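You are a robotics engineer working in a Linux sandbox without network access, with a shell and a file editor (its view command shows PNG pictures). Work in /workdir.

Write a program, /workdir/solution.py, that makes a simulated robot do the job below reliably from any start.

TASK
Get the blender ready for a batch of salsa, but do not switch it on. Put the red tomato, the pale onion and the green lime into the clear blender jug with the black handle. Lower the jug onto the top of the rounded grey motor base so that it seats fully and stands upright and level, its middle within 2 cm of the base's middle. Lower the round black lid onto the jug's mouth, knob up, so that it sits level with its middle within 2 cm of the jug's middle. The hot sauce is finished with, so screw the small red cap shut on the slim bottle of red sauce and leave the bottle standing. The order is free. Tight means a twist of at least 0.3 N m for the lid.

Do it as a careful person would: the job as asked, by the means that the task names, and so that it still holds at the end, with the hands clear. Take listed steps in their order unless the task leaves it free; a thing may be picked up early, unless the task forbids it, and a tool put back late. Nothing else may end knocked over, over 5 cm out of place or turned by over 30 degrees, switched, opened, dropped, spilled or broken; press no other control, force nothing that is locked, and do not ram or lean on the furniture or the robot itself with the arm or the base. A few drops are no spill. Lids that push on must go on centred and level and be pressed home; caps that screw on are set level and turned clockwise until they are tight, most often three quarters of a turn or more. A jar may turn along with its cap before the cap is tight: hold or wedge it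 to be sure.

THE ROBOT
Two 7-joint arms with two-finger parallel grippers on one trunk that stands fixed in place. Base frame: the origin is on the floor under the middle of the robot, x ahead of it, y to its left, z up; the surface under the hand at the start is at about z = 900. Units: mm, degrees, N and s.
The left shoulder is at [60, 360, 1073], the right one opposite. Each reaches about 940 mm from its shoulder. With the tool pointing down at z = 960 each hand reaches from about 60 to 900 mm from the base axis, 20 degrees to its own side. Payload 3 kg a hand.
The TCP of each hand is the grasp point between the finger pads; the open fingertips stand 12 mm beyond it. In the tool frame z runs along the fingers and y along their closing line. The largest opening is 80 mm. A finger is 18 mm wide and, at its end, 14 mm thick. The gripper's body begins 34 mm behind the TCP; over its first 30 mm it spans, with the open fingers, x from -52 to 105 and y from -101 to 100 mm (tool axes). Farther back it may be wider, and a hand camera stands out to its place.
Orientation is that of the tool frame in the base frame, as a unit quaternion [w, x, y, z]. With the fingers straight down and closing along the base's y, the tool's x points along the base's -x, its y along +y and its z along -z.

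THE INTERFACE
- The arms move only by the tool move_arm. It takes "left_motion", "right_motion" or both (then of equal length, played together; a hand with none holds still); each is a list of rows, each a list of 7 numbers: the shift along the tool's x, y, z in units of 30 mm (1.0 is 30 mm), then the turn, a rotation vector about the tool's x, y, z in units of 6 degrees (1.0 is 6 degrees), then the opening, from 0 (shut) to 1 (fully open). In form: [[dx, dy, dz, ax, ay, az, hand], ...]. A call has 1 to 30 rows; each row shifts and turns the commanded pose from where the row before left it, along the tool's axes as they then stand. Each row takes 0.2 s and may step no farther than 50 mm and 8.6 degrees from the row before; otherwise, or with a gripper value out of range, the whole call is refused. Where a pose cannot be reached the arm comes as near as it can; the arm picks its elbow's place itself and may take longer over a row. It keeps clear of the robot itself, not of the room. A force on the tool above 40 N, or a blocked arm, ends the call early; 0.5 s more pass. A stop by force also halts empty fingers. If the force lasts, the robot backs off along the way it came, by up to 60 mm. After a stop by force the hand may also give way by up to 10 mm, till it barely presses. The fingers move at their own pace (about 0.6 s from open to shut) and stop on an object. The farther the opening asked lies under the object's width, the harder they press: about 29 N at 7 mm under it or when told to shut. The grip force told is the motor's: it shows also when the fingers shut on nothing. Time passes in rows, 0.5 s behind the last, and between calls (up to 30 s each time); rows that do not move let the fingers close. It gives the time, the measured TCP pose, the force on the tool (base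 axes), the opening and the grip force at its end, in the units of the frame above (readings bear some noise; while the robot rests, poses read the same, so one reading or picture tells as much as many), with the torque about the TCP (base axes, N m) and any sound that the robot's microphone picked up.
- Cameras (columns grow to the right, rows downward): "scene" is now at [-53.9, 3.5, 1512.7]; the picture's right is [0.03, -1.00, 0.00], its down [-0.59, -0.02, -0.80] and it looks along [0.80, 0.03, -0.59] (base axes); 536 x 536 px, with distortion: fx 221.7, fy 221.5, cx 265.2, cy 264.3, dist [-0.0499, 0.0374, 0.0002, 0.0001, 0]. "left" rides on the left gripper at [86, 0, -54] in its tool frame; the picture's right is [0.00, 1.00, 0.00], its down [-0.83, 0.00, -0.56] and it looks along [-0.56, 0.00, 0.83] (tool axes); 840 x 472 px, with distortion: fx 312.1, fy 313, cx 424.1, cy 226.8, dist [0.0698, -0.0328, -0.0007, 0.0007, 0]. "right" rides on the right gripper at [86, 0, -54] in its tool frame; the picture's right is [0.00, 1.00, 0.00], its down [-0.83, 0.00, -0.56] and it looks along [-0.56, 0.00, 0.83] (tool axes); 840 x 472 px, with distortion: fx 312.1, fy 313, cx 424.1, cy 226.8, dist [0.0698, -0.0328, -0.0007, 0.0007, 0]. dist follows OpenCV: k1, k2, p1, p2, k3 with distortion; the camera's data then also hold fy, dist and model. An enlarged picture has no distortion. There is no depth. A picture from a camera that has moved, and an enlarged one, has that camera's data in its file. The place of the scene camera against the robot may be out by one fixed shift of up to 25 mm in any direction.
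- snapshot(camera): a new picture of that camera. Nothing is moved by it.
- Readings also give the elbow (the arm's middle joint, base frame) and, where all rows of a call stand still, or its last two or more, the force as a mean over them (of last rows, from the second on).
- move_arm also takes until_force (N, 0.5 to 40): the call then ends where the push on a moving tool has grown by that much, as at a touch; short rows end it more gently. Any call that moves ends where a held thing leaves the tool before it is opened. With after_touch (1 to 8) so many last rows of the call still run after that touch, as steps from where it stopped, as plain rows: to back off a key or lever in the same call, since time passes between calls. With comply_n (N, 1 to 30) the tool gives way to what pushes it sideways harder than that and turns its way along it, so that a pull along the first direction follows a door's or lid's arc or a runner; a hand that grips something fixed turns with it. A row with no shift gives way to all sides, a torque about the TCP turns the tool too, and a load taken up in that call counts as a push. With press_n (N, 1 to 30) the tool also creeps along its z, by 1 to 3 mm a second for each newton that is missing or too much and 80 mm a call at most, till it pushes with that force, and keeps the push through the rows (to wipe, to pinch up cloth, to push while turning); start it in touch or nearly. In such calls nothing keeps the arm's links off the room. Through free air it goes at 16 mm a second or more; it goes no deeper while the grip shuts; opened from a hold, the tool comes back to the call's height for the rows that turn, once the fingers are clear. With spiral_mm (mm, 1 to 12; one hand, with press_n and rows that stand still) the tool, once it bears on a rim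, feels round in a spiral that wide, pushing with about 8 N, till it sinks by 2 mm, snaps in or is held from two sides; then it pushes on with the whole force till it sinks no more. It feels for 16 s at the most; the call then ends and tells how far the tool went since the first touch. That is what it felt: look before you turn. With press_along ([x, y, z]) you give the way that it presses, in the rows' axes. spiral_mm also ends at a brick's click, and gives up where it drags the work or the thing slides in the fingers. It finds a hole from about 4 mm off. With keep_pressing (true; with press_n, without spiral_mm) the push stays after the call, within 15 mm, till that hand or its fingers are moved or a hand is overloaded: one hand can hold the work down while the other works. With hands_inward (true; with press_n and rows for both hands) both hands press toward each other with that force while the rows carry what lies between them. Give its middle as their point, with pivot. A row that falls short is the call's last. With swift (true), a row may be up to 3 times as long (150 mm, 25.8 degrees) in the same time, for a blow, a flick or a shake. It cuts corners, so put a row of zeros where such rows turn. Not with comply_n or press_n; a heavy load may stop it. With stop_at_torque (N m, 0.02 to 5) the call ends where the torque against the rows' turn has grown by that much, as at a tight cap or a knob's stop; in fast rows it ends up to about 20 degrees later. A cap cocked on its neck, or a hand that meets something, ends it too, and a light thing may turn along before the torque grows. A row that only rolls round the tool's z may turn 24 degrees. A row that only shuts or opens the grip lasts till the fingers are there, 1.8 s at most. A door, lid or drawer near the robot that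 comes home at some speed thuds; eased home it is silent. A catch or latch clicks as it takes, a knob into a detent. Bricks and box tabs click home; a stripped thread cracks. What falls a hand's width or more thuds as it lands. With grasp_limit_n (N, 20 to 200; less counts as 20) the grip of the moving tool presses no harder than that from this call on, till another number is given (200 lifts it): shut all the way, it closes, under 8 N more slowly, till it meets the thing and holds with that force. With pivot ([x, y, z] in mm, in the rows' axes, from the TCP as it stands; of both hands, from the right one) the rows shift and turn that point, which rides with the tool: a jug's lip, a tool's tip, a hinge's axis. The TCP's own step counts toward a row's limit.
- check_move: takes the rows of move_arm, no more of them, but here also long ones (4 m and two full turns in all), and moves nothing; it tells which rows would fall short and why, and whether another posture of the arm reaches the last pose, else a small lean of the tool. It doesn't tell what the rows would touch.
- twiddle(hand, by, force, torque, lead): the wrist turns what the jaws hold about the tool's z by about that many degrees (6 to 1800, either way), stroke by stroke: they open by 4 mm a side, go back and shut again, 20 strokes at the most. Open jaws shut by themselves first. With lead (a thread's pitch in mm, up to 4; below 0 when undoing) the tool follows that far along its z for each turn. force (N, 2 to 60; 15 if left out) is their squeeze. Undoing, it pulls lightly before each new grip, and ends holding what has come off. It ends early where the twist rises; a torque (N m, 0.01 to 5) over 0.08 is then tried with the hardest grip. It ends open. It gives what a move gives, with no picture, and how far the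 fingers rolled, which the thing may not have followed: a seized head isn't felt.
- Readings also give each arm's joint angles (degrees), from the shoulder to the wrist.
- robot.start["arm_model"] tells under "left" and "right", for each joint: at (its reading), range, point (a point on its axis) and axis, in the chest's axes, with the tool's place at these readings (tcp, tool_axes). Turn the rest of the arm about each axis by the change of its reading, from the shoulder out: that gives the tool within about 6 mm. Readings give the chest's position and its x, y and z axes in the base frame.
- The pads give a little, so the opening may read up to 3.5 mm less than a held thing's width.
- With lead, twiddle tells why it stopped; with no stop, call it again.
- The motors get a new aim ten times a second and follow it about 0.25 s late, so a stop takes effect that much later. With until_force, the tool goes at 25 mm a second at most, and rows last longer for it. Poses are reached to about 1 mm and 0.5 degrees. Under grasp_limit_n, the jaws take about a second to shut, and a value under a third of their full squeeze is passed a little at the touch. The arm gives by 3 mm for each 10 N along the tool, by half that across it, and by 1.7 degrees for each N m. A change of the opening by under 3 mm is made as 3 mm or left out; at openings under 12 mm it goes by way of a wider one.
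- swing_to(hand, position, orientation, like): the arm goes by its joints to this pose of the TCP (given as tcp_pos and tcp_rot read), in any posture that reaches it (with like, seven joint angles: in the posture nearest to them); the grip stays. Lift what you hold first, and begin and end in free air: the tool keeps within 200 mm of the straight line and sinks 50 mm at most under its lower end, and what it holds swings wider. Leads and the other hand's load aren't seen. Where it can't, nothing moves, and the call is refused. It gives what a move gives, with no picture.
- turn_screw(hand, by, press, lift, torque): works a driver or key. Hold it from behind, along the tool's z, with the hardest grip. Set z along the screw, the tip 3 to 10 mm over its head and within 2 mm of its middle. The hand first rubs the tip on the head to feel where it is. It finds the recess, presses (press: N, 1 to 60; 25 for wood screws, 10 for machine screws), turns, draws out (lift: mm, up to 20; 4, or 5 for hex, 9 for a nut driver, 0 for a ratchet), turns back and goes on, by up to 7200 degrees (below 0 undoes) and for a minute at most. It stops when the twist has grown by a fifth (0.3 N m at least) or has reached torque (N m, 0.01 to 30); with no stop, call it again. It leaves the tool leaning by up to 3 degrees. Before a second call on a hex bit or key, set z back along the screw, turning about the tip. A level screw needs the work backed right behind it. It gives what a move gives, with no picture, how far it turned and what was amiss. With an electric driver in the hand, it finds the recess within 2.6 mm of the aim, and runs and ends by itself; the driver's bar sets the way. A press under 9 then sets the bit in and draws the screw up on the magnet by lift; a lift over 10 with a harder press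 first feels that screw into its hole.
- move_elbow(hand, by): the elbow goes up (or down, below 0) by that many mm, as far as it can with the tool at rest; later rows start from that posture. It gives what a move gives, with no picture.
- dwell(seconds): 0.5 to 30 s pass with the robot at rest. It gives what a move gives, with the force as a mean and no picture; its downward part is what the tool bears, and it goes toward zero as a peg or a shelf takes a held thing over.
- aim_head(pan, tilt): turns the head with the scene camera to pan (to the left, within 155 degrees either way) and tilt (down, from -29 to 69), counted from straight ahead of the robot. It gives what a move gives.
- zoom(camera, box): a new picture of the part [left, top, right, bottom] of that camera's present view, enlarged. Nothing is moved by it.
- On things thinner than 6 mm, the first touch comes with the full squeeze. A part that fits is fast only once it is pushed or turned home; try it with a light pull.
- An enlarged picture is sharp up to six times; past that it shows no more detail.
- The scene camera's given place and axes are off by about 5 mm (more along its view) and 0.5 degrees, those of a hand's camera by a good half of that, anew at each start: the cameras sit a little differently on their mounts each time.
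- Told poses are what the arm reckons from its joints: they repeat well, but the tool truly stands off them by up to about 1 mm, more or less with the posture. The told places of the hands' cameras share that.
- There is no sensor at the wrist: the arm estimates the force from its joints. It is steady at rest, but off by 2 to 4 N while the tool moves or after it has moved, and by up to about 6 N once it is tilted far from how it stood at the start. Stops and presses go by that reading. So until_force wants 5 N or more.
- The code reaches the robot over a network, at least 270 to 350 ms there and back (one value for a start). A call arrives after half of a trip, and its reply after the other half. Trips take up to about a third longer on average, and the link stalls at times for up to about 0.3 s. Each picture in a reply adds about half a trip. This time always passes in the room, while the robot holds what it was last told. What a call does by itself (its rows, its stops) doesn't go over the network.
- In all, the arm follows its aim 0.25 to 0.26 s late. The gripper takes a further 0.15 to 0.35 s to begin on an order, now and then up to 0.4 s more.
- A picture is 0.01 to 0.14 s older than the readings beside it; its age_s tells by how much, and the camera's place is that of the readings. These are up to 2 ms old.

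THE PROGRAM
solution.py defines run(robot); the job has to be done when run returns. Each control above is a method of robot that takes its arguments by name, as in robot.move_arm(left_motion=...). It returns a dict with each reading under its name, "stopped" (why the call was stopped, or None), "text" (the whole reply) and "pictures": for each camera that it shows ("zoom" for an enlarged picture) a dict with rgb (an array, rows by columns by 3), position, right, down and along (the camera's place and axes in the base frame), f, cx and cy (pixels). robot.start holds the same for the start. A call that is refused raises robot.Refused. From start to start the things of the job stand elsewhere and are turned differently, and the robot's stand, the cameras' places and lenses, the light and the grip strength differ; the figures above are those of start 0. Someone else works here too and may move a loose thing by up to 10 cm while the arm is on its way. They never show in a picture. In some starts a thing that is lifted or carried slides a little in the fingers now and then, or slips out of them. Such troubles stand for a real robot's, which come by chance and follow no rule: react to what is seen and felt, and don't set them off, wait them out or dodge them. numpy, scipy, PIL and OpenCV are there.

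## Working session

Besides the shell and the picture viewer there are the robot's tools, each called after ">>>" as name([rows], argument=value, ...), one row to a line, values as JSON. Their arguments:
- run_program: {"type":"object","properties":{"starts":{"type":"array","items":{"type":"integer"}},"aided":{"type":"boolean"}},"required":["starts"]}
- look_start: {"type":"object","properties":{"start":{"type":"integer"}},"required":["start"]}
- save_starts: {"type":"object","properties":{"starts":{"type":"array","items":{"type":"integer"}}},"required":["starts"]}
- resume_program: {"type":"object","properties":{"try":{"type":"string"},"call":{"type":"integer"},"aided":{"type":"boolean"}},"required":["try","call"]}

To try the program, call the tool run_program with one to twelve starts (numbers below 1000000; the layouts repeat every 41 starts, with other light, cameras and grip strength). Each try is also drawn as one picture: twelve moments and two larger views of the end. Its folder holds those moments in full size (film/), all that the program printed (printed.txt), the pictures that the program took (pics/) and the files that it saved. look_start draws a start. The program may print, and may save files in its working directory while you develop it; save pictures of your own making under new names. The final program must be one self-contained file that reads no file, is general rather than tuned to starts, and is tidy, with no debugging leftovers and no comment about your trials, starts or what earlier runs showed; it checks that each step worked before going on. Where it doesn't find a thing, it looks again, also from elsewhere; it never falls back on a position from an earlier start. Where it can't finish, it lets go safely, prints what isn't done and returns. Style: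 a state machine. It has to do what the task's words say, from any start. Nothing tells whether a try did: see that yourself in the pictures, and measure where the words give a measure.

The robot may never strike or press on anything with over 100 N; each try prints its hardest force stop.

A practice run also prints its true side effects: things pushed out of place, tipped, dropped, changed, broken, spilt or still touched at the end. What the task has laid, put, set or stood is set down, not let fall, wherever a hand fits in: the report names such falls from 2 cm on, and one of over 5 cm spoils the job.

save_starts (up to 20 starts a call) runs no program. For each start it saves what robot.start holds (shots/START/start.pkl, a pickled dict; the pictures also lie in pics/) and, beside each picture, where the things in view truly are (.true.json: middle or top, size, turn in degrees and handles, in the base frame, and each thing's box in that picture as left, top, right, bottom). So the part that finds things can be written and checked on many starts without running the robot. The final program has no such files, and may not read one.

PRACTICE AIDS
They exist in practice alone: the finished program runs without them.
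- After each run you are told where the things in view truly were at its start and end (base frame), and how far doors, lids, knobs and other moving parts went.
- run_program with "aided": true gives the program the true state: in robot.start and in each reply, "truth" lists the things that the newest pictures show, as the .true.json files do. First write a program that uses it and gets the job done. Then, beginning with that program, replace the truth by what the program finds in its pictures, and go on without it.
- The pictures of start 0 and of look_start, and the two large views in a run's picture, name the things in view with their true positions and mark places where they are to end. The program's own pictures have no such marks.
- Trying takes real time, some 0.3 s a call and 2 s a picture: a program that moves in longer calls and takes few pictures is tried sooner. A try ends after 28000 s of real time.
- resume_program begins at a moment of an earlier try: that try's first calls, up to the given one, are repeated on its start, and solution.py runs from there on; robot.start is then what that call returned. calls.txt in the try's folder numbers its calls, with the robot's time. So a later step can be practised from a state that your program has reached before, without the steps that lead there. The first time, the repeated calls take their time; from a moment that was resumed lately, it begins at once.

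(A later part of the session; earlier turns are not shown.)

```bash
cd /workdir; cat src/c_model.py
```

```text
# ---------------------------------------------------------------- the arms and the room

JUG_HEIGHT, BASE_HEIGHT, LID_PLUG, NECK_HEIGHT, CAP_SEAT = 205, 150, 12, 183, 187


def hand_balls(opening):
    """Balls (x, y, z, radius) in the tool frame that fill the gripper, its camera and the flange."""
    balls = [(-41, 0, -57, 14), (-41, 0, -71, 14), (91, 0, -66, 27), (60, 0, -82, 14),
             (0, 0, -128, 46), (0, 0, -160, 46)]
    for side in (-1, 1):
        balls += [(0, side * (opening / 2 + y), z, r) for y, z, r in ((7, 3.5, 9), (12, -11, 10), (14, -26, 11))]
        balls += [(0, side * 70, -126, 30)]
    balls += [(x, y, -44, 10) for x in (-10, 10) for y in np.linspace(-92, 92, 12)]
    balls += [(0, y, z, r) for z, r in ((-62, 24), (-88, 27)) for y in np.linspace(r - 102, 102 - r, 6)]
    return np.array(balls, float)


class Arm:
    """Kinematics of one arm, for many postures at once."""

    def __init__(self, start, hand):
        model, chest = start["arm_model"][hand], np.array(start["chest axes"], float)
        self.rest = np.array(model["at"], float)
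        self.low, self.high = np.array(model["range"], float).T
        self.point = start["chest position"] + np.array(model["point"]) @ chest
        self.axis = unit(np.array(model["axis"]) @ chest)
        self.tcp = start["chest position"] + np.array(model["tcp"]) @ chest
        self.tool = Rotation.from_matrix((np.array(model["tool_axes"]) @ chest).T).as_matrix()
        self.shoulder = self.point[0]
        p, a, flange = self.point, self.axis, self.tcp - 207 * self.tool[:, 2]
        forearm, inner = a[4] * np.sign((p[3] - p[4]) @ a[4]), -a[5] * np.sign(p[0, 1])
        balls = [(2, p[0] + t * (p[2] - p[0]), 72) for t in (0.3, 0.65, 1)]
        balls += [(3, p[3] + s * a[3], 70) for s in (-40, 40)]
        balls += [(4, p[4] + s * forearm, 66) for s in (310, 230, 160)]
        balls += [(4, p[4] + s * forearm + t * inner, r) for s, r in ((85, 56), (0, 60)) for t in (0, 68)]
        balls += [(5, flange, 54), (5, flange - 42 * self.tool[:, 2], 50), (5, (flange + p[4]) / 2, 58)]
        self.link, self.ball, self.radius = (np.array(column) for column in zip(*balls))

    def frames(self, q):
        rot, shift = np.eye(3), np.zeros(3)
        rots, shifts = [], []
        for j in range(7):
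            turn = spin(self.axis[j], q[:, j] - self.rest[j])
            shift = shift + apply(rot, self.point[j] - turn @ self.point[j])
            rot = rot @ turn
            rots.append(rot)
            shifts.append(shift)
        return np.stack(rots, 1), np.stack(shifts, 1)

    def pose(self, q):
        rot, shift = self.frames(q)
        return rot[:, 6] @ self.tcp + shift[:, 6], rot[:, 6] @ self.tool

    def link_balls(self, q):
        rot, shift = self.frames(q)
        return apply(rot[:, self.link], self.ball) + shift[:, self.link]

    def follow(self, q, place, axes, rounds, free_roll=False):
        """Least joint motion towards the poses; gives the postures and how far they miss."""
        for _ in range(rounds):
            rot, shift = self.frames(q)
            tcp, axis = rot[:, 6] @ self.tcp + shift[:, 6], apply(rot, self.axis)
            lever = tcp[:, None] - apply(rot, self.point) - shift
            jac = np.concatenate([np.cross(axis, lever) / 300, axis], 2)
            miss = np.hstack([(place - tcp) / 300, rotvec(axes @ (rot[:, 6] @ self.tool).swapaxes(1, 2))])
            step = (jac @ np.linalg.solve(jac.swapaxes(1, 2) @ jac + 3e-4 * np.eye(6), miss[..., None]))[..., 0]
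            q = q + np.degrees(step) * np.minimum(1, 0.5 / (np.abs(step).max(1, keepdims=True) + 1e-9))
            if free_roll:
                middle = (self.low[6] + self.high[6]) / 2
                q[:, 6] = middle + wrap(q[:, 6] - middle)
            q = np.clip(q, self.low, self.high)
        return q, 300 * norm(miss)

    def postures(self, place, axes, rng):
        """One posture for each pose, found from a random elbow-up one."""
        q = rng.normal((0, 20, 0, 90, 0, 70, 0), (0, 15, 30, 15, 45, 20, 0), (len(place), 7))
        q[:, 0] = self.axis[0, 2] * bearing(place - self.shoulder) - 0.8 * q[:, 2]
        roll = rotvec(self.pose(q)[1].swapaxes(1, 2) @ axes)[:, 2]
        q[:, 6] += np.degrees(roll) * np.sign(self.axis[6] @ self.tool[:, 2])
        return self.follow(q, place, axes, 22, free_roll=True)

    def slack(self, q):
        """Degrees left to the nearest joint limit, or to the stretched elbow."""
        return np.minimum(np.minimum(q - self.low, self.high - q).min(1), q[:, 3] - 27)


# Furniture as boxes in the room's frame: microwave, its dial, its handle, wall, wall cupboard, its handles, oven.
BOXES = np.array([((72, 602, 0), (465, 1102, 1192)), ((56, 625, 0), (78, 700, 1090)),
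                  ((22, 722, 0), (78, 772, 1180)), ((645, -2000, 0), (900, 2000, 2500)),
                  ((372, 140, 1492), (900, 1060, 2500)), ((350, 500, 1540), (400, 630, 2500)),
                  ((0, -1500, 0), (900, -640, 1285))], np.float32)

# Each thing as upright rings about its foot: (offset along its yaw, inner and outer radius, bottom, top).
RINGS = {
    "tomato": [(0, 0, 33, 0, 54)], "lime": [(0, 0, 28, 0, 46)], "onion": [(0, 0, 37, 0, 58), (0, 0, 15, 0, 78)],
    "lid": [(0, 0, 74, 0, 24), (0, 0, 26, 0, 39)], "cap": [(0, 0, 14, 0, 18)],
    "bottle": [(0, 0, 24, 0, 115), (0, 0, 15, 0, 188)],
    "base": [(0, 0, 85, 0, 115), (0, 0, 73, 0, 150)], "dial": [(0, 0, 104, 65, 105)],
    "jug": [(0, 0, 63, 0, 110), (0, 64, 68.5, 60, 205)],
    "handle": [(106, 0, 11, 80, 188), (85, 0, 11, 168, 188), (85, 0, 11, 65, 100)],
}
OWNERS = {"handle": "jug", "dial": "base"}


def circle_of_balls(count, offset, height, radius):
    return [(*(offset * heading(a))[:2], height, radius) for a in np.arange(count) * 360 / count]


# Each thing as balls about its foot, for when it is carried.
LOADS = {
    "tomato": [(0, 0, 27, 33)], "lime": [(0, 0, 25, 28)], "onion": [(0, 0, 35, 38)], "cap": [(0, 0, 12, 14)],
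    "lid": circle_of_balls(16, 63, 11, 11) + circle_of_balls(6, 30, 14, 14),
    "bottle": circle_of_balls(5, 14, 10, 10) + [(0, 0, h, 25) for h in (35, 65, 95, 125)],
    "jug": circle_of_balls(10, 40, 12, 12) + circle_of_balls(8, 38, 52, 25)
           + [(0, 0, h, 68) for h in (100, 135, 170)] + [(106, 0, h, 13) for h in (90, 115, 140, 175)],
}


class World:
    """Where the room and the things are believed to be."""

    def __init__(self):
        self.origin, self.turn = np.zeros(3), 0.0
        self.place, self.yaw, self.cap_mouth = {}, {}, -UP

    def to_room(self, points):
        return (points - self.origin) @ spin(UP, self.turn)

    def from_room(self, points):
        return points @ spin(UP, -self.turn) + self.origin

    def on_counter(self, points, margin=0):
        x, y = np.moveaxis(self.to_room(points)[..., :2], -1, 0)
        beside = (y < 606 - margin) | (x < 76 - margin)
        return (x > margin) & (x < 680 - margin) & (y > margin) & (y < 800) & beside

    def supposing(self, name, place):
        other = copy.deepcopy(self)
        other.place[name] = place
        return other

    def with_blender_ready(self):
        other = self.supposing("jug", self.place["base"] + BASE_HEIGHT * UP)
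        other.place = {name: place for name, place in other.place.items() if name not in FRUITS}
        other.place["lid"], other.yaw["lid"] = other.place["jug"] + (JUG_HEIGHT - LID_PLUG) * UP, 0
        other.yaw["jug"] = bearing(other.place["base"] - other.place["bottle"])
        return other

    def rings(self, skip=()):
        """The things and the post of the head as rings: x, y, inner and outer radius, bottom, top, least gap.

        The base's dial may face any way, so its ring is only to be avoided where that can be done."""
        rings = [(-54, 0, 0, 90, 0, 1600, -np.inf)]
        for name, parts in RINGS.items():
            owner = OWNERS.get(name, name)
            if owner in self.place and name not in skip:
                foot, ahead = self.place[owner], heading(self.yaw[owner])
                rings += [(*(foot + d * ahead)[:2], r0, r1, foot[2] + h0, foot[2] + h1, 4 if name == "dial" else -np.inf)
                          for d, r0, r1, h0, h1 in parts]
        return rings

    def free_spots(self, name, radius):
        """Places on the counter with room for a thing, and the gap around it at each."""
        room = grid(np.arange(radius + 25, 340, 20), np.arange(radius + 25, 590 - radius, 20), [COUNTER])
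        base = self.to_room(self.place["base"])
        on_cord = (room[:, 0] > base[0]) & (np.abs(room[:, 1] - base[1]) < radius + 100)
        spots = self.from_room(room[~on_cord])
        gap = np.full(len(spots), 150.0)
        for x, y, _, outer, *_ in self.rings(held(name)):
            gap = np.minimum(gap, norm(spots[:, :2] - (x, y)) - outer - radius)
        return spots[gap > 12], gap[gap > 12]

    def clearance(self, centres, radii, rings, others=None):
        """Least gap, for each row of balls, to the room, the rings and other balls; 60 counts as far."""
        points = centres.reshape(-1, 3).astype(np.float32)
        radius = np.broadcast_to(radii, centres.shape[:2]).ravel().astype(np.float32)
        gap = np.minimum(4 * (points[:, 2] - radius - COUNTER), 60)
        room = self.to_room(points).astype(np.float32).T
        x, y, z = np.ascontiguousarray(points.T)
        reach = radius + 60
        for low, high in BOXES:
            out = [np.maximum(np.maximum(low[i] - room[i], room[i] - high[i]), 0) for i in range(3)]
            gap = np.minimum(gap, np.sqrt(out[0] ** 2 + out[1] ** 2 + out[2] ** 2) - radius)
        for cx, cy, r0, r1, z0, z1, least in rings:
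            near = np.flatnonzero((z - reach < z1) & (np.abs(y - cy) < reach + r1))
            rho = np.hypot(x[near] - cx, y[near] - cy)
            out = np.hypot(np.maximum(np.maximum(r0 - rho, rho - r1), 0),
                           np.maximum(np.maximum(z0 - z[near], z[near] - z1), 0))
            gap[near] = np.minimum(gap[near], np.maximum(out - radius[near], least))
        if others is not None:
            low, high = others[:, :3].min(0) - 130, others[:, :3].max(0) + 130
            near = np.flatnonzero(((points > low - radius[:, None]) & (points < high + radius[:, None])).all(1))
            for ball in others.astype(np.float32):
                gap[near] = np.minimum(gap[near], norm(points[near] - ball[:3]) - ball[3] - radius[near])
        return gap.reshape(centres.shape[:2]).min(1)
```

```bash
cd /workdir; cat src/d_plan.py
```

```text
# ---------------------------------------------------------------- planning

APPROACH, LIFT, HOVER = 90, 22, 24
CAMERA_PLACE = np.array([86.0, 0, -54])
CAMERA_AXES = np.array([(0, 1, 0), (-0.8266, 0, -0.5628), (-0.5628, 0, 0.8266)])

# For each thing: opening on the way in, the leans of the tool that suit it, the best lean, the cost per degree off it.
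GRIPS = {
    "tomato": (80, (-30, -15, 0, 15, 30, 45), 0, 0.3), "lime": (76, (-30, -15, 0, 15, 30, 45), 15, 0.1),
    "onion": (80, (-30, 0, 15, 30, 40, 50), 40, 0.6), "lid": (78, (-20, 0, 12, 25, 35, 43, 50), 12, 0.3),
    "cap": (52, (-25, -12, 0, 12, 25, 40), 0, 0.4), "bottle": (56, (-33, -24, -12, 0), -12, 0.15),
    "jug": (40, (-20, -10, 0, 10, 20, 30, 38, 45), 0, 0.8),
}


class Batch(dict):
    """Equally long arrays that describe candidate motions, one row each."""

    __getattr__ = dict.__getitem__

    def take(self, index):
        return Batch({key: value[index] for key, value in self.items()})

    def best(self, count, rng=None):
        """The cheapest possible rows; with rng, a varied choice among the cheap ones."""
        cost = self.cost if rng is None else self.cost + rng.exponential(12, len(self.cost))
        order = np.argsort(cost)[:count]
        return self.take(order[np.isfinite(cost[order])])

    def times(self, count):
        return self.take(np.repeat(np.arange(len(self.cost)), count))


def penalty(value, least, enough, weight):
    return np.where(value < least, np.inf, weight * np.maximum(enough - value, 0))


def between(start, end, count):
    """Poses along the straight line and the shortest turn from one pose to another."""
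    turn = rotvec(end[1] @ np.swapaxes(start[1], -1, -2))
    return [(start[0] + t * (end[0] - start[0]), Rotation.from_rotvec(t * turn).as_matrix() @ start[1])
            for t in np.arange(1, count + 1) / count]


def steps(start, end, shift, turn):
    angle = np.degrees(norm(rotvec(end[1] @ np.swapaxes(start[1], -1, -2))))
    return int(np.ceil(max(np.max(norm(end[0] - start[0])) / shift, np.max(angle) / turn, 1)))


def grasps(name, yaw_of_thing):
    """Ways to take a thing: tool axes, the TCP's offset from the thing's foot, and a cost."""
    _, leans, best_lean, weight = GRIPS[name]
    yaw, lean, side = grid(np.arange(0, 360, 10), leans, (-1, 1) if name == "jug" else (0,)).T
    axes, tilt = tool_axes(yaw, lean, 180), np.radians(np.abs(lean))
    tip = 12 * np.cos(tilt) + 9 * np.sin(tilt)
    cost = weight * np.abs(lean - best_lean)
    short, height = 0 * yaw, 0 * yaw
    if name == "jug":
        height += JUG_HEIGHT - 27 + 0.33 * np.abs(lean)
        pinch = 66.5 * side[:, None] * axes[:, :, 1]
        cost += penalty(np.abs(wrap(bearing(pinch) - yaw_of_thing)), 35, 60, 0.3)
        cost += penalty(np.abs(wrap(bearing(pinch + axes @ CAMERA_PLACE) - yaw_of_thing)), 22, 40, 0.6)
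    elif name == "onion":
        height, short = height + 32, np.maximum(5, 46 * np.cos(tilt) - 32)
    elif name == "lime":
        height += 23
        cost += 0.5 * np.maximum(np.abs(wrap(2 * (yaw - yaw_of_thing))) / 2 - 15, 0)
    else:
        height += {"tomato": 21, "lid": 26.5 + tip, "cap": 3.5 + tip, "bottle": 162}[name]
        short += 2 * (name == "tomato")
    offset = height[:, None] * UP - short[:, None] * axes[:, :, 2] + 66.5 * side[:, None] * axes[:, :, 1]
    return Batch(axes=axes, offset=offset, lean=lean, cost=cost)


def rolling_grasps(mouth):
    """Ways to take a cap that is not upright, with a lean to end in that rolls it over, or at a cost only moves it."""
    yaw, lean, end_lean = grid(bearing(mouth) + np.arange(0, 360, 15), *[(-25, 0, 25, 50)] * 2).T
    axes = tool_axes(yaw, lean, 180)
    gain = mouth[2] - apply(tool_axes(yaw, end_lean, 180), mouth @ axes)[:, 2]
    cost = np.where(lean == end_lean, 120, penalty(gain, 0.7, 0.9, 100))
    batch = Batch(axes=axes, offset=np.tile(18.5 * UP, (len(yaw), 1)), lean=lean, end_lean=end_lean, cost=cost)
    return batch.take(np.isfinite(cost) & (np.abs(axes[:, :, 1] @ mouth) < 0.1))


def load_in_tool(name, yaw_of_thing, axes, offset):
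    """The balls of a held thing, in the tool frame of each grasp."""
    balls = np.array(LOADS[name], float)
    centres = (balls[:, :3] @ spin(UP, yaw_of_thing).T - offset[:, None]) @ axes
    return np.concatenate([centres, np.broadcast_to(balls[:, 3:], centres.shape[:2] + (1,))], -1)


def held(name):
    return (name, "handle") if name == "jug" else (name,)


class Planner:
    """Tries many candidate motions of one arm on the model and keeps the best."""

    def __init__(self, world, arm, other_arm, other_posture, rng):
        self.world, self.arm, self.rng = world, arm, rng
        q = other_posture[None]
        place, axes = other_arm.pose(q)
        gripper = np.array([(0, y, z, r) for y in (-72, -24, 24, 72) for z, r in ((-55, 28), (-100, 32))]
                           + [(0, -30, -10, 22), (0, 30, -10, 22), (-41, 0, -64, 18), (91, 0, -66, 27), (0, 0, -150, 48)], float)
        gripper[:, :3] = place + gripper[:, :3] @ axes[0].T
        self.others = np.vstack([np.c_[other_arm.link_balls(q)[0], other_arm.radius + 10], gripper])
        self.extra_rings = []

    def tool_gap(self, place, axes, opening, skip=(), load=None):
        balls = np.broadcast_to(hand_balls(opening), (len(place),) + hand_balls(opening).shape)
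        if load is not None:
            balls = np.concatenate([balls, load], 1)
        centres = place[:, None] + balls[..., :3] @ axes.swapaxes(1, 2)
        return self.world.clearance(centres, balls[..., 3], self.world.rings(skip), self.others)

    def arm_gap(self, q, skip=()):
        rings = self.world.rings(skip) + self.extra_rings
        return self.world.clearance(self.arm.link_balls(q), self.arm.radius, rings, self.others)

    def posture_cost(self, q, miss, skip=()):
        return (penalty(-miss, -3, -3, 0) + penalty(self.arm.slack(q), 4, 18, 1.5)
                + penalty(self.arm_gap(q, skip), 0, 30, 0.8))

    def with_postures(self, batch, place, axes, tries, skip=()):
        """The batch with several postures for the pose of each row."""
        batch = batch.times(tries)
        if len(batch.cost):
            q, miss = self.arm.postures(np.repeat(place, tries, 0), np.repeat(axes, tries, 0), self.rng)
            odd = 0.08 * np.abs(q[:, 2]) + 0.04 * np.abs(q[:, 4])
            batch.update(q=q, cost=batch.cost + self.posture_cost(q, miss, skip) + odd)
        return batch

    def trace(self, q, poses, opening, skip=(), load=None):
        """Follows straight moves through the poses; gives the last postures and the worst cost on the way."""
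        q, worst = q.copy(), np.zeros(len(q))
        least = np.minimum(self.tool_gap(*poses[0], opening, skip, load) - 0.5, 3)
        for start, end in zip(poses, poses[1:]):
            for place, axes in between(start, end, steps(start, end, 35, 12)):
                live = np.flatnonzero(np.isfinite(worst))
                if len(live):
                    q[live], miss = self.arm.follow(q[live], place[live], axes[live], 3)
                    gap = self.tool_gap(place[live], axes[live], opening, skip, None if load is None else load[live])
                    cost = self.posture_cost(q[live], miss, skip) + penalty(gap, least[live], 22, 1.5)
                    worst[live] = np.maximum(worst[live], cost)
        return q, worst

    def approaches(self, batch, opening, skip, tries=3, distance=APPROACH, count=400):
        """Of poses to arrive at along the tool's axis, those that can be done; q_before is where that begins."""
        batch = batch.take(norm(batch.place - 207 * batch.axes[:, :, 2] - self.arm.shoulder) < 800)
        if len(batch.cost):
            batch["cost"] = batch.cost + penalty(self.tool_gap(batch.place, batch.axes, opening, skip), 3, 15, 1)
            batch = batch.best(count)
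        batch = self.with_postures(batch, batch.place, batch.axes, tries, skip).best(count, self.rng)
        if len(batch.cost):
            before = batch.place - distance * batch.axes[:, :, 2]
            q, cost = self.trace(batch.q, [(batch.place, batch.axes), (before, batch.axes)], opening, skip)
            batch.update(before=before, q_before=q, cost=batch.cost + cost)
        return batch.best(count)

    def carries(self, name, batch, goals, count=240):
        """Paths for a thing, from grasps (q, place, axes, offset, lean) to goals for its foot (foot, cost)."""
        opening, skip = GRIPS[name][0], held(name)
        batch = Batch(batch, load=load_in_tool(name, self.world.yaw[name], batch.axes, batch.offset))
        batch = batch.times(max(12, 1500 // len(batch.cost)))
        size = len(batch.cost)
        goal = goals.take(self.rng.integers(len(goals.cost), size=size))
        turn = bearing(goal.foot - self.arm.shoulder) - bearing(batch.place - self.arm.shoulder)
        turn = np.clip(turn * self.rng.random(size) + self.rng.normal(0, 40, size), -150, 150)
        twist = spin(UP, turn)
        end_axes, end = twist @ batch.axes, goal.foot + apply(twist, batch.offset)
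        end_yaw = bearing(-np.cross(UP, end_axes[:, :, 1]))
        if "end_lean" in batch:
            end_axes = tool_axes(end_yaw, batch.end_lean, 180)
        elif "lean" in goals:
            end_axes = tool_axes(end_yaw, goal.lean, 180)
            end = goal.foot + apply(end_axes @ batch.axes.swapaxes(1, 2), batch.offset - 27 * UP) + 27 * UP
        gap = self.tool_gap(end, end_axes, opening, skip)
        cost = batch.cost + goal.cost + 0.05 * np.abs(turn) + penalty(gap, 3, 10, 1.5)
        if name == "jug":
            handle = goal.foot + 106 * heading(self.world.yaw[name] + turn)
            for other in {"bottle", "cap"} & set(self.world.place):
                cost += penalty(norm(flat(handle - self.world.place[other])), 0, 170, 0.15)
        batch.update(end=end, end_axes=end_axes, foot=goal.foot, turn=turn, cost=cost)
        batch = batch.best(size)
        if len(batch.cost):
            q, miss = self.arm.follow(batch.q, batch.end + HOVER * UP, batch.end_axes, 14)
            batch["cost"] = batch.cost + self.posture_cost(q, miss, skip)
            batch = batch.best(count // 6, self.rng)
        if len(batch.cost):
            batch = self._route(batch.times(count // len(batch.cost)), name)
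        return batch

    def _route(self, batch, name):
        opening, skip, size = GRIPS[name][0], held(name), len(batch.cost)
        lifted, hover = batch.place + LIFT * UP, batch.end + HOVER * UP
        rise = self.rng.choice([0, 0, 25, 50, 90, 150, 220], size)
        level = np.maximum(lifted[:, 2], hover[:, 2]) + rise
        corners = []
        for point in (lifted, hover):
            back = self.rng.choice([0, 0, 50, 110, 190], size)[:, None] * unit(flat(self.arm.shoulder - point))
            corners.append(flat(point) + back + level[:, None] * UP)
        corners[1][:, 2] -= self.rng.choice([0, 1], size) * rise * (hover[:, 2] > lifted[:, 2] + 100)
        path = np.stack([lifted, *corners, hover], 1)
        poses = [(path[:, i], batch.axes if i < 2 else batch.end_axes) for i in range(4)]
        q, _ = self.arm.follow(batch.q, lifted, batch.axes, 3)
        q, carrying = self.trace(q, poses, opening, skip, batch.load)
        away = batch.end - 60 * batch.end_axes[:, :, 2]
        q_away, leaving = self.trace(q, [(p, batch.end_axes) for p in (hover, batch.end, away)], opening, skip)
        length = norm(np.diff(path, axis=1)).sum(1)
        batch.update(path=path, q_end=q, cost=batch.cost + carrying + 0.3 * leaving + 0.02 * length + 0.05 * rise)
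        return batch.best(5)

    def fetches(self, name):
        toppled = name == "cap" and self.world.cap_mouth[2] >= 0
        batch = rolling_grasps(self.world.cap_mouth) if toppled else grasps(name, self.world.yaw[name])
        batch["place"] = self.world.place[name] + batch.offset
        return self.approaches(batch, GRIPS[name][0], (name,))

    def transfer(self, name, goals):
        """The best ways, if any, to take a thing from where it is to one of the goals."""
        batch = self.fetches(name)
        if len(batch.cost):
            batch = self.carries(name, batch.best(125, self.rng), goals)
        return batch

    def stations(self, foot):
        """Postures with the fingers straight down on the cap of a bottle that stands at foot."""
        yaw = np.arange(0, 360, 20.0)
        offset = np.tile(CAP_SEAT * UP, (len(yaw), 1))
        batch = Batch(axes=tool_axes(yaw), offset=offset, place=foot + offset, cost=0 * yaw)
        gap = self.tool_gap(batch.place, batch.axes, 44, ("bottle", "cap"))
        batch["cost"] = batch.cost + penalty(gap.min(), 6, 20, 1.5)
        batch = self.approaches(batch, GRIPS["cap"][0], ("bottle", "cap"), 2, 45)
        if len(batch.cost):
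            batch["cost"] = batch.cost + 0.05 * np.abs(batch.q[:, 6] - (self.arm.low[6] + self.arm.high[6]) / 2)
        return batch.best(3, self.rng)

    def holds(self, foot):
        """Ways to hold the standing bottle from the side, under a hand that turns above it."""
        yaw, lean = grid(bearing(foot - self.arm.shoulder) + span(100, 10), (60, 64)).T
        offset = 87 * UP - 5 * heading(yaw)
        batch = Batch(axes=tool_axes(yaw, lean), offset=offset, place=foot + offset, cost=0 * yaw)
        self.extra_rings = [(foot[0], foot[1], 0, 105, foot[2] + 218, foot[2] + 330, -np.inf)]
        batch = self.approaches(batch, 72, ("bottle", "cap"), tries=6)
        self.extra_rings = []
        return batch

    def free_path(self, q_from, q_to, q_rest, margin):
        """Postures to pass through from one posture to another, a margin clear of all; None if none is found."""
        nodes = [q_from[None], q_to[None], q_rest[None]]
        for q in (q_from, q_to):
            place, axes = self.arm.pose(q[None])
            rise, back = grid((0, 80, 180, 320), (0, 120, 260)).T
            place = place + rise[:, None] * UP + back[:, None] * unit(flat(self.arm.shoulder - place))
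            nodes.append(self.arm.follow(np.tile(q, (len(place), 1)), place, axes, 12)[0][1:])
        nodes = np.vstack(nodes)
        mixed = nodes[self.rng.integers(len(nodes), size=(2, 60))].mean(0) + self.rng.normal(0, 15, (60, 7))
        nodes = np.vstack([nodes, np.clip(mixed, self.arm.low + 5, self.arm.high - 5)])
        gaps = self.body_gap(nodes)
        keep = (gaps > margin + 3) | (np.arange(len(nodes)) < 2)
        nodes, gaps = nodes[keep], gaps[keep]
        length = norm((nodes[:, None] - nodes) * (1, 1, 1, 1, 0.6, 0.6, 0.3)) + 15
        checked = set()
        for _ in range(300):
            previous = dijkstra(length, indices=1, return_predecessors=True)[1]
            if previous[0] < 0:
                break
            route = [0]
            while route[-1] != 1:
                route.append(previous[route[-1]])
            for a, b in zip(route, route[1:]):
                if (a, b) not in checked:
                    line = np.linspace(nodes[a], nodes[b], int(length[a, b] / 3))
                    from_ends = norm(self.arm.pose(line)[0][:, None] - self.arm.pose(line[[0, -1]])[0])
                    wanted = np.minimum((gaps[[a, b]] - 3 + 0.15 * from_ends).min(1), margin)
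                    if (self.body_gap(line) < wanted).any():
                        length[a, b] = length[b, a] = 0
                        break
                    checked.add((a, b))
            else:
                return nodes[route]
        return None

    def body_gap(self, q):
        return np.minimum(self.tool_gap(*self.arm.pose(q), 80), self.arm_gap(q))

    def viewpoint(self, target, eyes, q_now):
        """A posture and pose from which the hand camera, at one of the eyes, looks at the target; or None."""
        eye = np.repeat(eyes, 12, 0)
        along = unit(target - eye)
        right = unit(np.cross(along, heading(np.tile(np.arange(0, 360, 30), len(eyes)))))
        camera = np.stack([right, np.cross(along, right), along], 1)
        axes = camera.swapaxes(1, 2) @ CAMERA_AXES
        place = eye - axes @ CAMERA_PLACE
        cost = penalty(self.tool_gap(place, axes, 80), 25, 45, 1) + 25 * (1 + axes[:, 2, 2])
        batch = Batch(place=place, axes=axes, cost=cost).best(150)
        batch = self.with_postures(batch, batch.place, batch.axes, 2).best(300)
        if len(batch.cost):
            batch["cost"] = batch.cost + 0.1 * norm((batch.q - q_now) * (1, 1, 1, 1, 0.6, 0.6, 0.3))
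            return batch.best(1).take(0)
        return None


def goal_at(foot):
    return Batch(foot=np.array([foot]), cost=np.zeros(1))


def cost_of(plan):
    return np.inf if plan is None else plan.cost


def radius_of(name):
    return max(ring[2] for ring in RINGS[name])


def spread(spots, cost, count):
    """The cheapest spots that are not close to one another."""
    chosen = []
    for i in np.argsort(cost):
        if len(chosen) < count and all(norm(spots[i] - spots[j]) > 50 for j in chosen):
            chosen.append(i)
    return spots[chosen]


class Tactics:
    """Chooses which hand does a step and how. A plan is one row of a batch, with its hand, thing and goal."""

    def __init__(self, start):
        self.arms = {hand: Arm(start, hand) for hand in HANDS}
        self.rng = np.random.default_rng(0)
        self.rest = {}

    def aim_rest(self, target):
        """Resting postures, out of each other's way, from which both hand cameras overlook the target."""
        for hand, side in zip(HANDS, (1, -1)):
            place = np.array([[310, 330 * side, 1400.0]])
            axes = tool_axes(0.6 * bearing(target - place), -5)
            self.rest[hand] = self.arms[hand].follow(np.array([[0, -25, 0, 100, 0, 105, 0.0]]), place, axes, 25)[0][0]

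    def planner(self, world, hand, other_posture=None):
        other_posture = self.rest[OTHER[hand]] if other_posture is None else other_posture
        return Planner(world, self.arms[hand], self.arms[OTHER[hand]], other_posture, self.rng)

    def direct(self, world, name, goals, goal):
        plans = [(hand, self.planner(world, hand).transfer(name, goals)) for hand in HANDS]
        plans = [Batch(batch.take(0), hand=hand, name=name, goal=goal) for hand, batch in plans if len(batch.cost)]
        return min(plans, key=lambda plan: plan.cost, default=None)

    def to_best_spot(self, world, name, spots, costs):
        costs = np.array(costs, float)
        goals = Batch(foot=spots, cost=costs).best(6)
        return self.direct(world, name, goals, "counter") if len(goals.cost) else None

    def transfer(self, world, name, goals, goal):
        """A plan to the goal; where that is out of reach or tight, one to a spot from which it is easier."""
        plan = self.direct(world, name, goals, goal)
        if cost_of(plan) > 75:
            spots, gap = world.free_spots(name, radius_of(name))
            spots = spread(spots, 0.1 * norm(flat(spots) - (500, 0, 0)) + np.maximum(60 - gap, 0), 6)
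            onward = [self.direct(world.supposing(name, spot), name, goals, goal) for spot in spots]
            relay = self.to_best_spot(world, name, spots, [cost_of(step) + 25 for step in onward])
            if cost_of(relay) < cost_of(plan):
                return relay
        return plan

    def fetch_cost(self, world, name):
        return min(np.min(self.planner(world, hand).fetches(name).cost, initial=np.inf) for hand in HANDS)

    def onto_base(self, world):
        """A plan to put the jug on the base; or first, to move a thing that the jug would shut in there."""
        top = world.place["base"] + BASE_HEIGHT * UP
        later = world.supposing("jug", top)
        for name in ("lid",) + FRUITS:
            if name in world.place and self.fetch_cost(later, name) > max(60, self.fetch_cost(world, name) + 25):
                spots, gap = world.free_spots(name, radius_of(name))
                spots = spread(spots, np.maximum(40 - gap, 0) - 0.1 * norm(flat(spots - top)), 6)
                costs = [self.fetch_cost(later.supposing(name, spot), name) for spot in spots]
                plan = self.to_best_spot(world, name, spots, np.where(np.array(costs) < 45, costs, np.inf))
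                if plan is not None:
                    return plan
        return self.transfer(world, "jug", goal_at(top), "base")

    def onto_jug(self, world):
        return self.transfer(world, "lid", goal_at(world.place["jug"] + JUG_HEIGHT * UP), "jug")

    def into_jug(self, world, name):
        lean, height = grid((0, 15, 30, 45, 55), (-14, -6, 2, 10, 18)).T
        foot = world.place["jug"] + (JUG_HEIGHT - 27 + height)[:, None] * UP
        return self.transfer(world, name, Batch(foot=foot, lean=lean, cost=0.8 * height + 0.1 * lean), "jug")

    def screwing(self, world, tries=1):
        """A plan for one hand to hold the bottle where it stands and the other to turn the cap, or None."""
        plans, foot = [], world.place["bottle"]
        for hand in HANDS * tries:
            turns = self.planner(world, OTHER[hand]).stations(foot)
            for turn in map(turns.take, range(len(turns.cost))):
                hold = self.planner(world, hand, turn.q).holds(foot)
                if len(hold.cost):
                    plans.append(Batch(hold.take(0), hand=hand, name="bottle", goal="held", turn=turn,
                                       cost=turn.cost + hold.cost[0]))
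                    break
        return min(plans, key=lambda plan: plan.cost, default=None)

    def righting(self, world):
        """A plan to roll the toppled cap a quarter turn and set it down again, where it has room."""
        spots, gap = world.free_spots("cap", 70)
        cost = 0.5 * np.maximum(80 - gap, 0) + 0.05 * norm(spots - world.place["cap"])
        chosen = spread(spots, cost, 6)
        return self.to_best_spot(world, "cap", chosen, 3 * np.arange(len(chosen)))

    def onto_bottle(self, world):
        """A plan to set the cap on the bottle; or first, to bring the bottle where both hands can work on it.

        Its total is the cost of all the work on the sauce."""
        def capping(world, transfer):
            return transfer(world, "cap", goal_at(world.place["bottle"] + NECK_HEIGHT * UP), "bottle")

        plans, here = [], self.screwing(world, 2)
        plan = here and capping(world, self.transfer)
        if plan:
            plans.append(Batch(plan, total=here.cost + plan.cost))
        if not plans or plans[0].total > 100:
            spots, gap = world.free_spots("bottle", radius_of("bottle"))
            apart = norm(flat(spots - world.place["cap"]))
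            cost = np.maximum(100 - gap, 0) + np.maximum(150 - apart, 0) + 0.06 * norm(flat(spots) - (500, -50, 0))
            spots = spread(spots, cost, 14)
            there = [self.screwing(world.supposing("bottle", spot)) for spot in spots]
            move = self.to_best_spot(world, "bottle", spots, [cost_of(plan) for plan in there])
            if move and norm(move.foot - world.place["bottle"]) > 40:
                onward = capping(world.supposing("bottle", move.foot), self.direct)
                plans.append(Batch(move, total=move.cost + min(cost_of(onward), 150) + 50))
        return min(plans, key=lambda plan: plan.total, default=None)

    def sauce_goes_first(self, world):
        """Whether the sauce is easier to shut now than once the jug stands on the base."""
        now, later = (self.onto_bottle(state) for state in (world, world.with_blender_ready()))
        return now is not None and (later is None or now.total + 5 < later.total)

    def back_to(self, world, name, home):
        shifts = grid(span(20, 10), span(20, 10), [0])
        shifts = shifts[world.on_counter(home + shifts, radius_of(name)) | (norm(shifts) == 0)]
        return self.direct(world, name, Batch(foot=home + shifts, cost=0.5 * norm(shifts)), "home")
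```

```bash
cd /workdir; sed -n 1,300p src/e_job.py
```

```text
# ---------------------------------------------------------------- the robot

class Body:
    """The robot's controls, in poses and postures instead of rows."""

    def __init__(self, robot):
        self.robot, self.now = robot, dict(robot.start)
        self.asked = dict.fromkeys(HANDS, 80.0)
        self.shift, self.cast = {}, {}

    def call(self, control, **arguments):
        """Runs a control and tells why it stopped, if it did."""
        try:
            reply = getattr(self.robot, control)(**arguments)
        except self.robot.Refused as refusal:
            raise Refusal(f"{control} was refused: {refusal}") from None
        self.now.update(reply)
        return reply.get("stopped")

    def read(self, hand, reading):
        return np.array(self.now[f"{hand}_{reading}"], float)

    def pose(self, hand):
        return self.read(hand, "tcp_pos"), Rotation.from_quat(np.roll(self.read(hand, "tcp_rot"), -1)).as_matrix()

    def posture(self, hand):
        return self.read(hand, "joint angles")

    def calibrate(self, hand):
        """Finds how the hand camera sits on its mount from the present picture, and gives that view."""
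        picture = self.now["pictures"][hand]
        view = View(picture)
        shift, score = camera_shift(view, *self.pose(hand), self.read(hand, "opening"))
        self.shift[hand], self.cast[hand] = shift * (score > 0.45), view.cast
        return View(picture, self.shift[hand], self.cast[hand])

    def view(self, hand):
        self.call("snapshot", camera=hand)
        return View(self.now["pictures"][hand], self.shift[hand], self.cast[hand])

    def grip(self, hand, opening, **options):
        """Drives the fingers to an opening; asks again if a thing that shifts between them ends the call."""
        self.asked[hand] = opening
        for _ in range(3):
            if not self.call("move_arm", **{hand + "_motion": [[0, 0, 0, 0, 0, 0, opening / 80]] * 2}, **options):
                break

    def move(self, hand, pose, pace, touch=None, within=6):
        """A straight move, pace mm to a row. With touch (N), tells whether it ended at a touch."""
        at, rows = self.pose(hand), []
        for place, axes in between(at, pose, min(steps(at, pose, pace, 5), 30)):
            rows.append([*((place - at[0]) @ at[1] / 30), *(np.degrees(rotvec(at[1].T @ axes)) / 6), self.asked[hand] / 80])
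            at = place, axes
        options = {"until_force": touch} if touch else {}
        stopped = self.call("move_arm", **{hand + "_motion": np.round(rows, 4).tolist()}, **options)
        if stopped and touch and "as much as was asked" in stopped:
            return True
        if stopped:
            raise (Slip if "left the tool" in stopped else Trouble)(stopped)
        if steps(self.pose(hand), pose, within, within / 2) > 1:
            raise Trouble(f"the {hand} hand fell short of its pose")
        return False

    def swing(self, hand, arm, route, stage=45):
        """Goes by the joints through a list of postures, in stages of so many degrees."""
        for start, end in zip(route, route[1:]):
            stages = int(np.abs((end - start) * (1, 1, 1, 1, 0.7, 0.7, 0.3)).max() // stage) + 1
            for q in np.linspace(start, end, stages + 1)[1:]:
                place, axes = arm.pose(q[None])
                stopped = self.call("swing_to", hand=hand, position=place[0].tolist(), like=q.tolist(),
                                    orientation=np.roll(Rotation.from_matrix(axes[0]).as_quat(), 1).tolist())
                if stopped or np.abs(self.posture(hand) - q).max() > 25:
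                    raise Trouble(stopped or f"the {hand} arm took another posture")


# ---------------------------------------------------------------- the job

BLENDER_STEPS = {
    "jug": "the jug is not on the motor base", "onion": "the onion is not in the jug",
    "lime": "the lime is not in the jug", "tomato": "the tomato is not in the jug", "lid": "the lid is not on the jug",
}
SAUCE_STEPS = {
    "cap": "the cap is not on the bottle", "screw": "the cap is not screwed tight", "home": "the bottle is not back in its place",
}
WAITS_FOR = {"lid": ("jug",) + FRUITS, "home": ("cap", "screw")}
MOST_TRIES = 10

# For each thing: the least outline score to know it where it is expected, and to trust a find elsewhere.
SCORES = {"tomato": (0.3, 0.45), "lime": (0.3, 0.45), "onion": (0.25, 0.35), "lid": (0.28, 0.4),
          "jug": (0.25, 0.38), "base": (0.55, 0.78), "bottle": (0.15, 0.22), "cap": (0.28, 0.38)}

# For each thing: the opening asked and the force limit to hold it, and the least and the most that the opening then reads.
HOLDS = {"tomato": (63.6, 200, 52, 69), "lime": (40, 20, 41, 62), "onion": (64, 28, 64.5, 78), "lid": (0, 200, 42, 56),
         "cap": (24.5, 20, 20, 31), "bottle": (0, 200, 16, 50), "jug": (0, 200, 1.2, 10)}

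# Things that drop into a mouth: how deep, and how far apart to try when they land on its rim.
SEATS = {"lid": (LID_PLUG, 4.5), "cap": (11, 1.5)}


def rings_of_tries(count):
    """Offsets on a honeycomb of unit pitch, nearest first."""
    offsets = grid(span(3, 1), span(3, 1)) @ [(1, 0, 0), (0.5, 0.866, 0)]
    return offsets[np.lexsort((bearing(offsets), norm(offsets).round(2)))[:count]]


class Job:
    """The state machine. Each state is a method that returns the name of the next one."""

    def __init__(self, robot):
        self.body, self.world, self.tactics = Body(robot), World(), Tactics(robot.start)
        self.done, self.tries, self.lost = {"home"}, Counter(), set(SCORES)
        self.steps = self.plan = self.in_hand = self.home = None
        self.trail, self.backs, self.views = [], {}, []

    def run(self):
        state = "orient"
        while state != "end":
            try:
                state = getattr(self, state)()
            except Trouble as trouble:
                print(f"{state}: {trouble}")
                self.tries["recover"] += 1
                state = "recover" if self.tries["recover"] < 40 else "give_up"

    # ---- states

    def orient(self):
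        """Calibrates the hand cameras and finds the counter."""
        views = [self.body.calibrate(hand) for hand in HANDS]
        self.world.origin, self.world.turn, _ = find_room(views)
        self.tactics.aim_rest(np.array([620.0, 0, COUNTER]))
        for hand in HANDS:
            self.body.swing(hand, self.tactics.arms[hand], [self.body.posture(hand), self.tactics.rest[hand]])
        self.views = views + [self.body.view(hand) for hand in HANDS]
        self.world.origin, self.world.turn, _ = find_room(self.views)
        self.tactics.aim_rest(self.world.from_room(np.array([250, 300, COUNTER])))
        return "survey"

    def survey(self):
        """With both hands at rest, checks where the things are; looks from elsewhere for any that are lost."""
        self.rest_hands()
        views, self.views = self.views or [self.body.view(hand) for hand in HANDS], []
        self.find_things(views, SCORES)
        targets = [self.world.place[name] for name in self.lost if name in self.world.place]
        targets += list(self.world.from_room(np.array([(330, 90, 900), (330, 380, 900), (120, 430, 900), (120, 130, 900.0)])))
        for target in targets:
            if self.lost:
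                self.find_things(self.look_at(target), self.lost.copy())
        for name in self.lost:
            print(f"The {name} is nowhere to be seen.")
            self.world.place.pop(name, None)
        self.lost.clear()
        self.rest_hands()
        return "choose"

    def choose(self):
        """Plans the first open step that can be done now."""
        if self.steps is None:
            first = {"base", "bottle", "cap"} <= set(self.world.place) and self.tactics.sauce_goes_first(self.world)
            self.steps = [*SAUCE_STEPS, *BLENDER_STEPS] if first else [*BLENDER_STEPS, *SAUCE_STEPS]
        left = [step for step in self.steps if step not in self.done and self.tries[step] < MOST_TRIES]
        for step in left:
            if not set(WAITS_FOR.get(step, ())) & set(left):
                self.plan = self.plan_step(step) or self.plan_step(step)
                if self.plan:
                    self.tries[step] += 1
                    return "reach"
        if not left:
            return "report"
        self.tries[left[0]] += 3
        self.lost = set(SCORES) - set(self.world.place) - self.done
        return "survey"

    def reach(self):
        """Brings the open fingers round the thing, looking at it on the way."""
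        plan, hand = self.plan, self.plan.hand
        self.travel(hand, plan.q_before)
        self.approach(hand, plan, plan.name, 72 if plan.goal == "held" else GRIPS[plan.name][0])
        return "grasp"

    def grasp(self):
        plan, body = self.plan, self.body
        body.grip(plan.hand, HOLDS[plan.name][0], grasp_limit_n=HOLDS[plan.name][1])
        if plan.name == "tomato":
            self.feel_for_tomato()
        self.check_hold()
        if plan.goal == "held":
            return "screw"
        if plan.name == "bottle" and self.home is None:
            self.home = self.world.place["bottle"]
        self.in_hand, self.trail = (np.eye(3), -plan.offset @ plan.axes), [(plan.place, plan.axes)]
        return "carry"

    def carry(self):
        plan = self.plan
        for i, place in enumerate(plan.path):
            pose = place, plan.axes if i < 2 else plan.end_axes
            if i == 0 or steps(self.body.pose(plan.hand), self.corrected(pose), 2, 1) > 1:
                self.bring(pose, 8 if i == 0 else 20)
                self.steady(pose)
                self.trail.append(pose)
            if plan.goal == "base" and i in (0, 3):
                self.check_base()
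        return "seat" if plan.name in SEATS and plan.goal != "counter" else "lower"

    def lower(self):
        """Sets the thing down, or holds a fruit as deep in the jug's mouth as the hand fits."""
        plan = self.plan
        hover = plan.end + HOVER * UP, plan.end_axes
        if plan.goal == "jug":
            self.aim_at_mouth()
        elif self.steady(hover):
            self.steady(hover)
        beyond = 0 if plan.goal == "jug" else 5 if plan.name in FRUITS else 12
        for short in (6, 20):
            touched = self.bring((plan.end - beyond * UP, plan.end_axes), 3.5, 10 if plan.name == "jug" else 7)
            if plan.name == "jug" and not touched:
                raise Trouble("nothing bears the jug")
            if self.above_end() < short:
                return "release"
        raise Trouble(f"the {plan.name} met something on the way down")

    def seat(self):
        """Lowers the lid or the cap into its mouth; where it lands on the rim, tries a little beside."""
        plan = self.plan
        depth, pitch = SEATS[plan.name]
        if plan.name == "cap":
            self.aim_at_neck()
        for offset in pitch * rings_of_tries(37):
            above = plan.end + offset + 5 * UP, plan.end_axes
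            self.bring(above, 8)
            if not self.bring((plan.end + offset - (depth + 10) * UP, plan.end_axes), 1.5, 6):
                self.lost.add(plan.goal)
                raise Trouble(f"nothing bears the {plan.name}")
            if self.above_end() < -0.6 * depth:
                plan["foot"] = plan.foot + offset
                return "release"
            self.bring(above, 8)
        raise Trouble(f"the {plan.name} did not find its seat")

    def release(self):
        """Lets go, draws back and sees whether the thing stands as it should."""
        plan, world = self.plan, self.world
        self.let_go()
        if plan.name in FRUITS and plan.goal == "jug":
            self.seek_in_jug([self.body.view(plan.hand)], plan.name)
            if plan.name not in self.done:
                raise Trouble(f"the {plan.name} is not seen in the jug")
            return "survey"
        self.sight(plan.hand, plan.name, 26 if plan.name == "jug" else 20)
        if plan.name == "bottle":
            self.done = self.done | {"home"} if norm(world.place["bottle"] - self.home) < 35 else self.done - {"home"}
        elif plan.goal != "counter":
            if norm(flat(world.place[plan.name] - world.place[plan.goal])) > 11:
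                raise Trouble(f"the {plan.name} is off the middle of the {plan.goal}")
            self.done.add(plan.name)
            if plan.name == "cap":
                del world.place["cap"]
        return "survey"

    def screw(self):
        """With the bottle held, the other hand turns the cap till it is tight."""
        hand, body = OTHER[self.plan.hand], self.body
        self.travel(hand, self.plan.turn.q_before)
        self.approach(hand, self.plan.turn, "bottle", 50)
        body.grip(hand, 0, grasp_limit_n=200)
        if not 24 < body.read(hand, "opening") < 30:
            self.done.discard("cap")
            self.lost.add("cap")
            raise Trouble("the cap is not on the bottle")
        rolled, stopped = 0, None
        while rolled < 1400 and not stopped:
            stopped = body.call("twiddle", hand=hand, by=540, force=20, torque=0.45, lead=3.5)
            rolled += abs(body.now.get("fingers rolled", 540))
        body.asked[hand] = 50
        if "twist" not in (stopped or ""):
            raise Trouble(f"the cap did not come tight ({stopped})")
        self.back_off(hand)
        self.sight(hand, "bottle", 10)
        self.done.add("screw")
        self.travel(hand, self.tactics.rest[hand])
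        self.back_off(self.plan.hand)
        self.lost.add("bottle")
        return "survey"

    def recover(self):
        """Puts back what is still held, the way it came, and frees both hands."""
        if self.in_hand is not None:
            while self.trail and self.holding():
                place, axes = self.trail.pop()
                if self.trail:
                    self.bring((place, axes), 20)
                else:
                    self.bring((place - 5 * UP, axes), 3.5, 8)
            self.let_go()
        for hand in reversed(list(self.backs)):
            self.back_off(hand)
            self.travel(hand, self.tactics.rest[hand])
```

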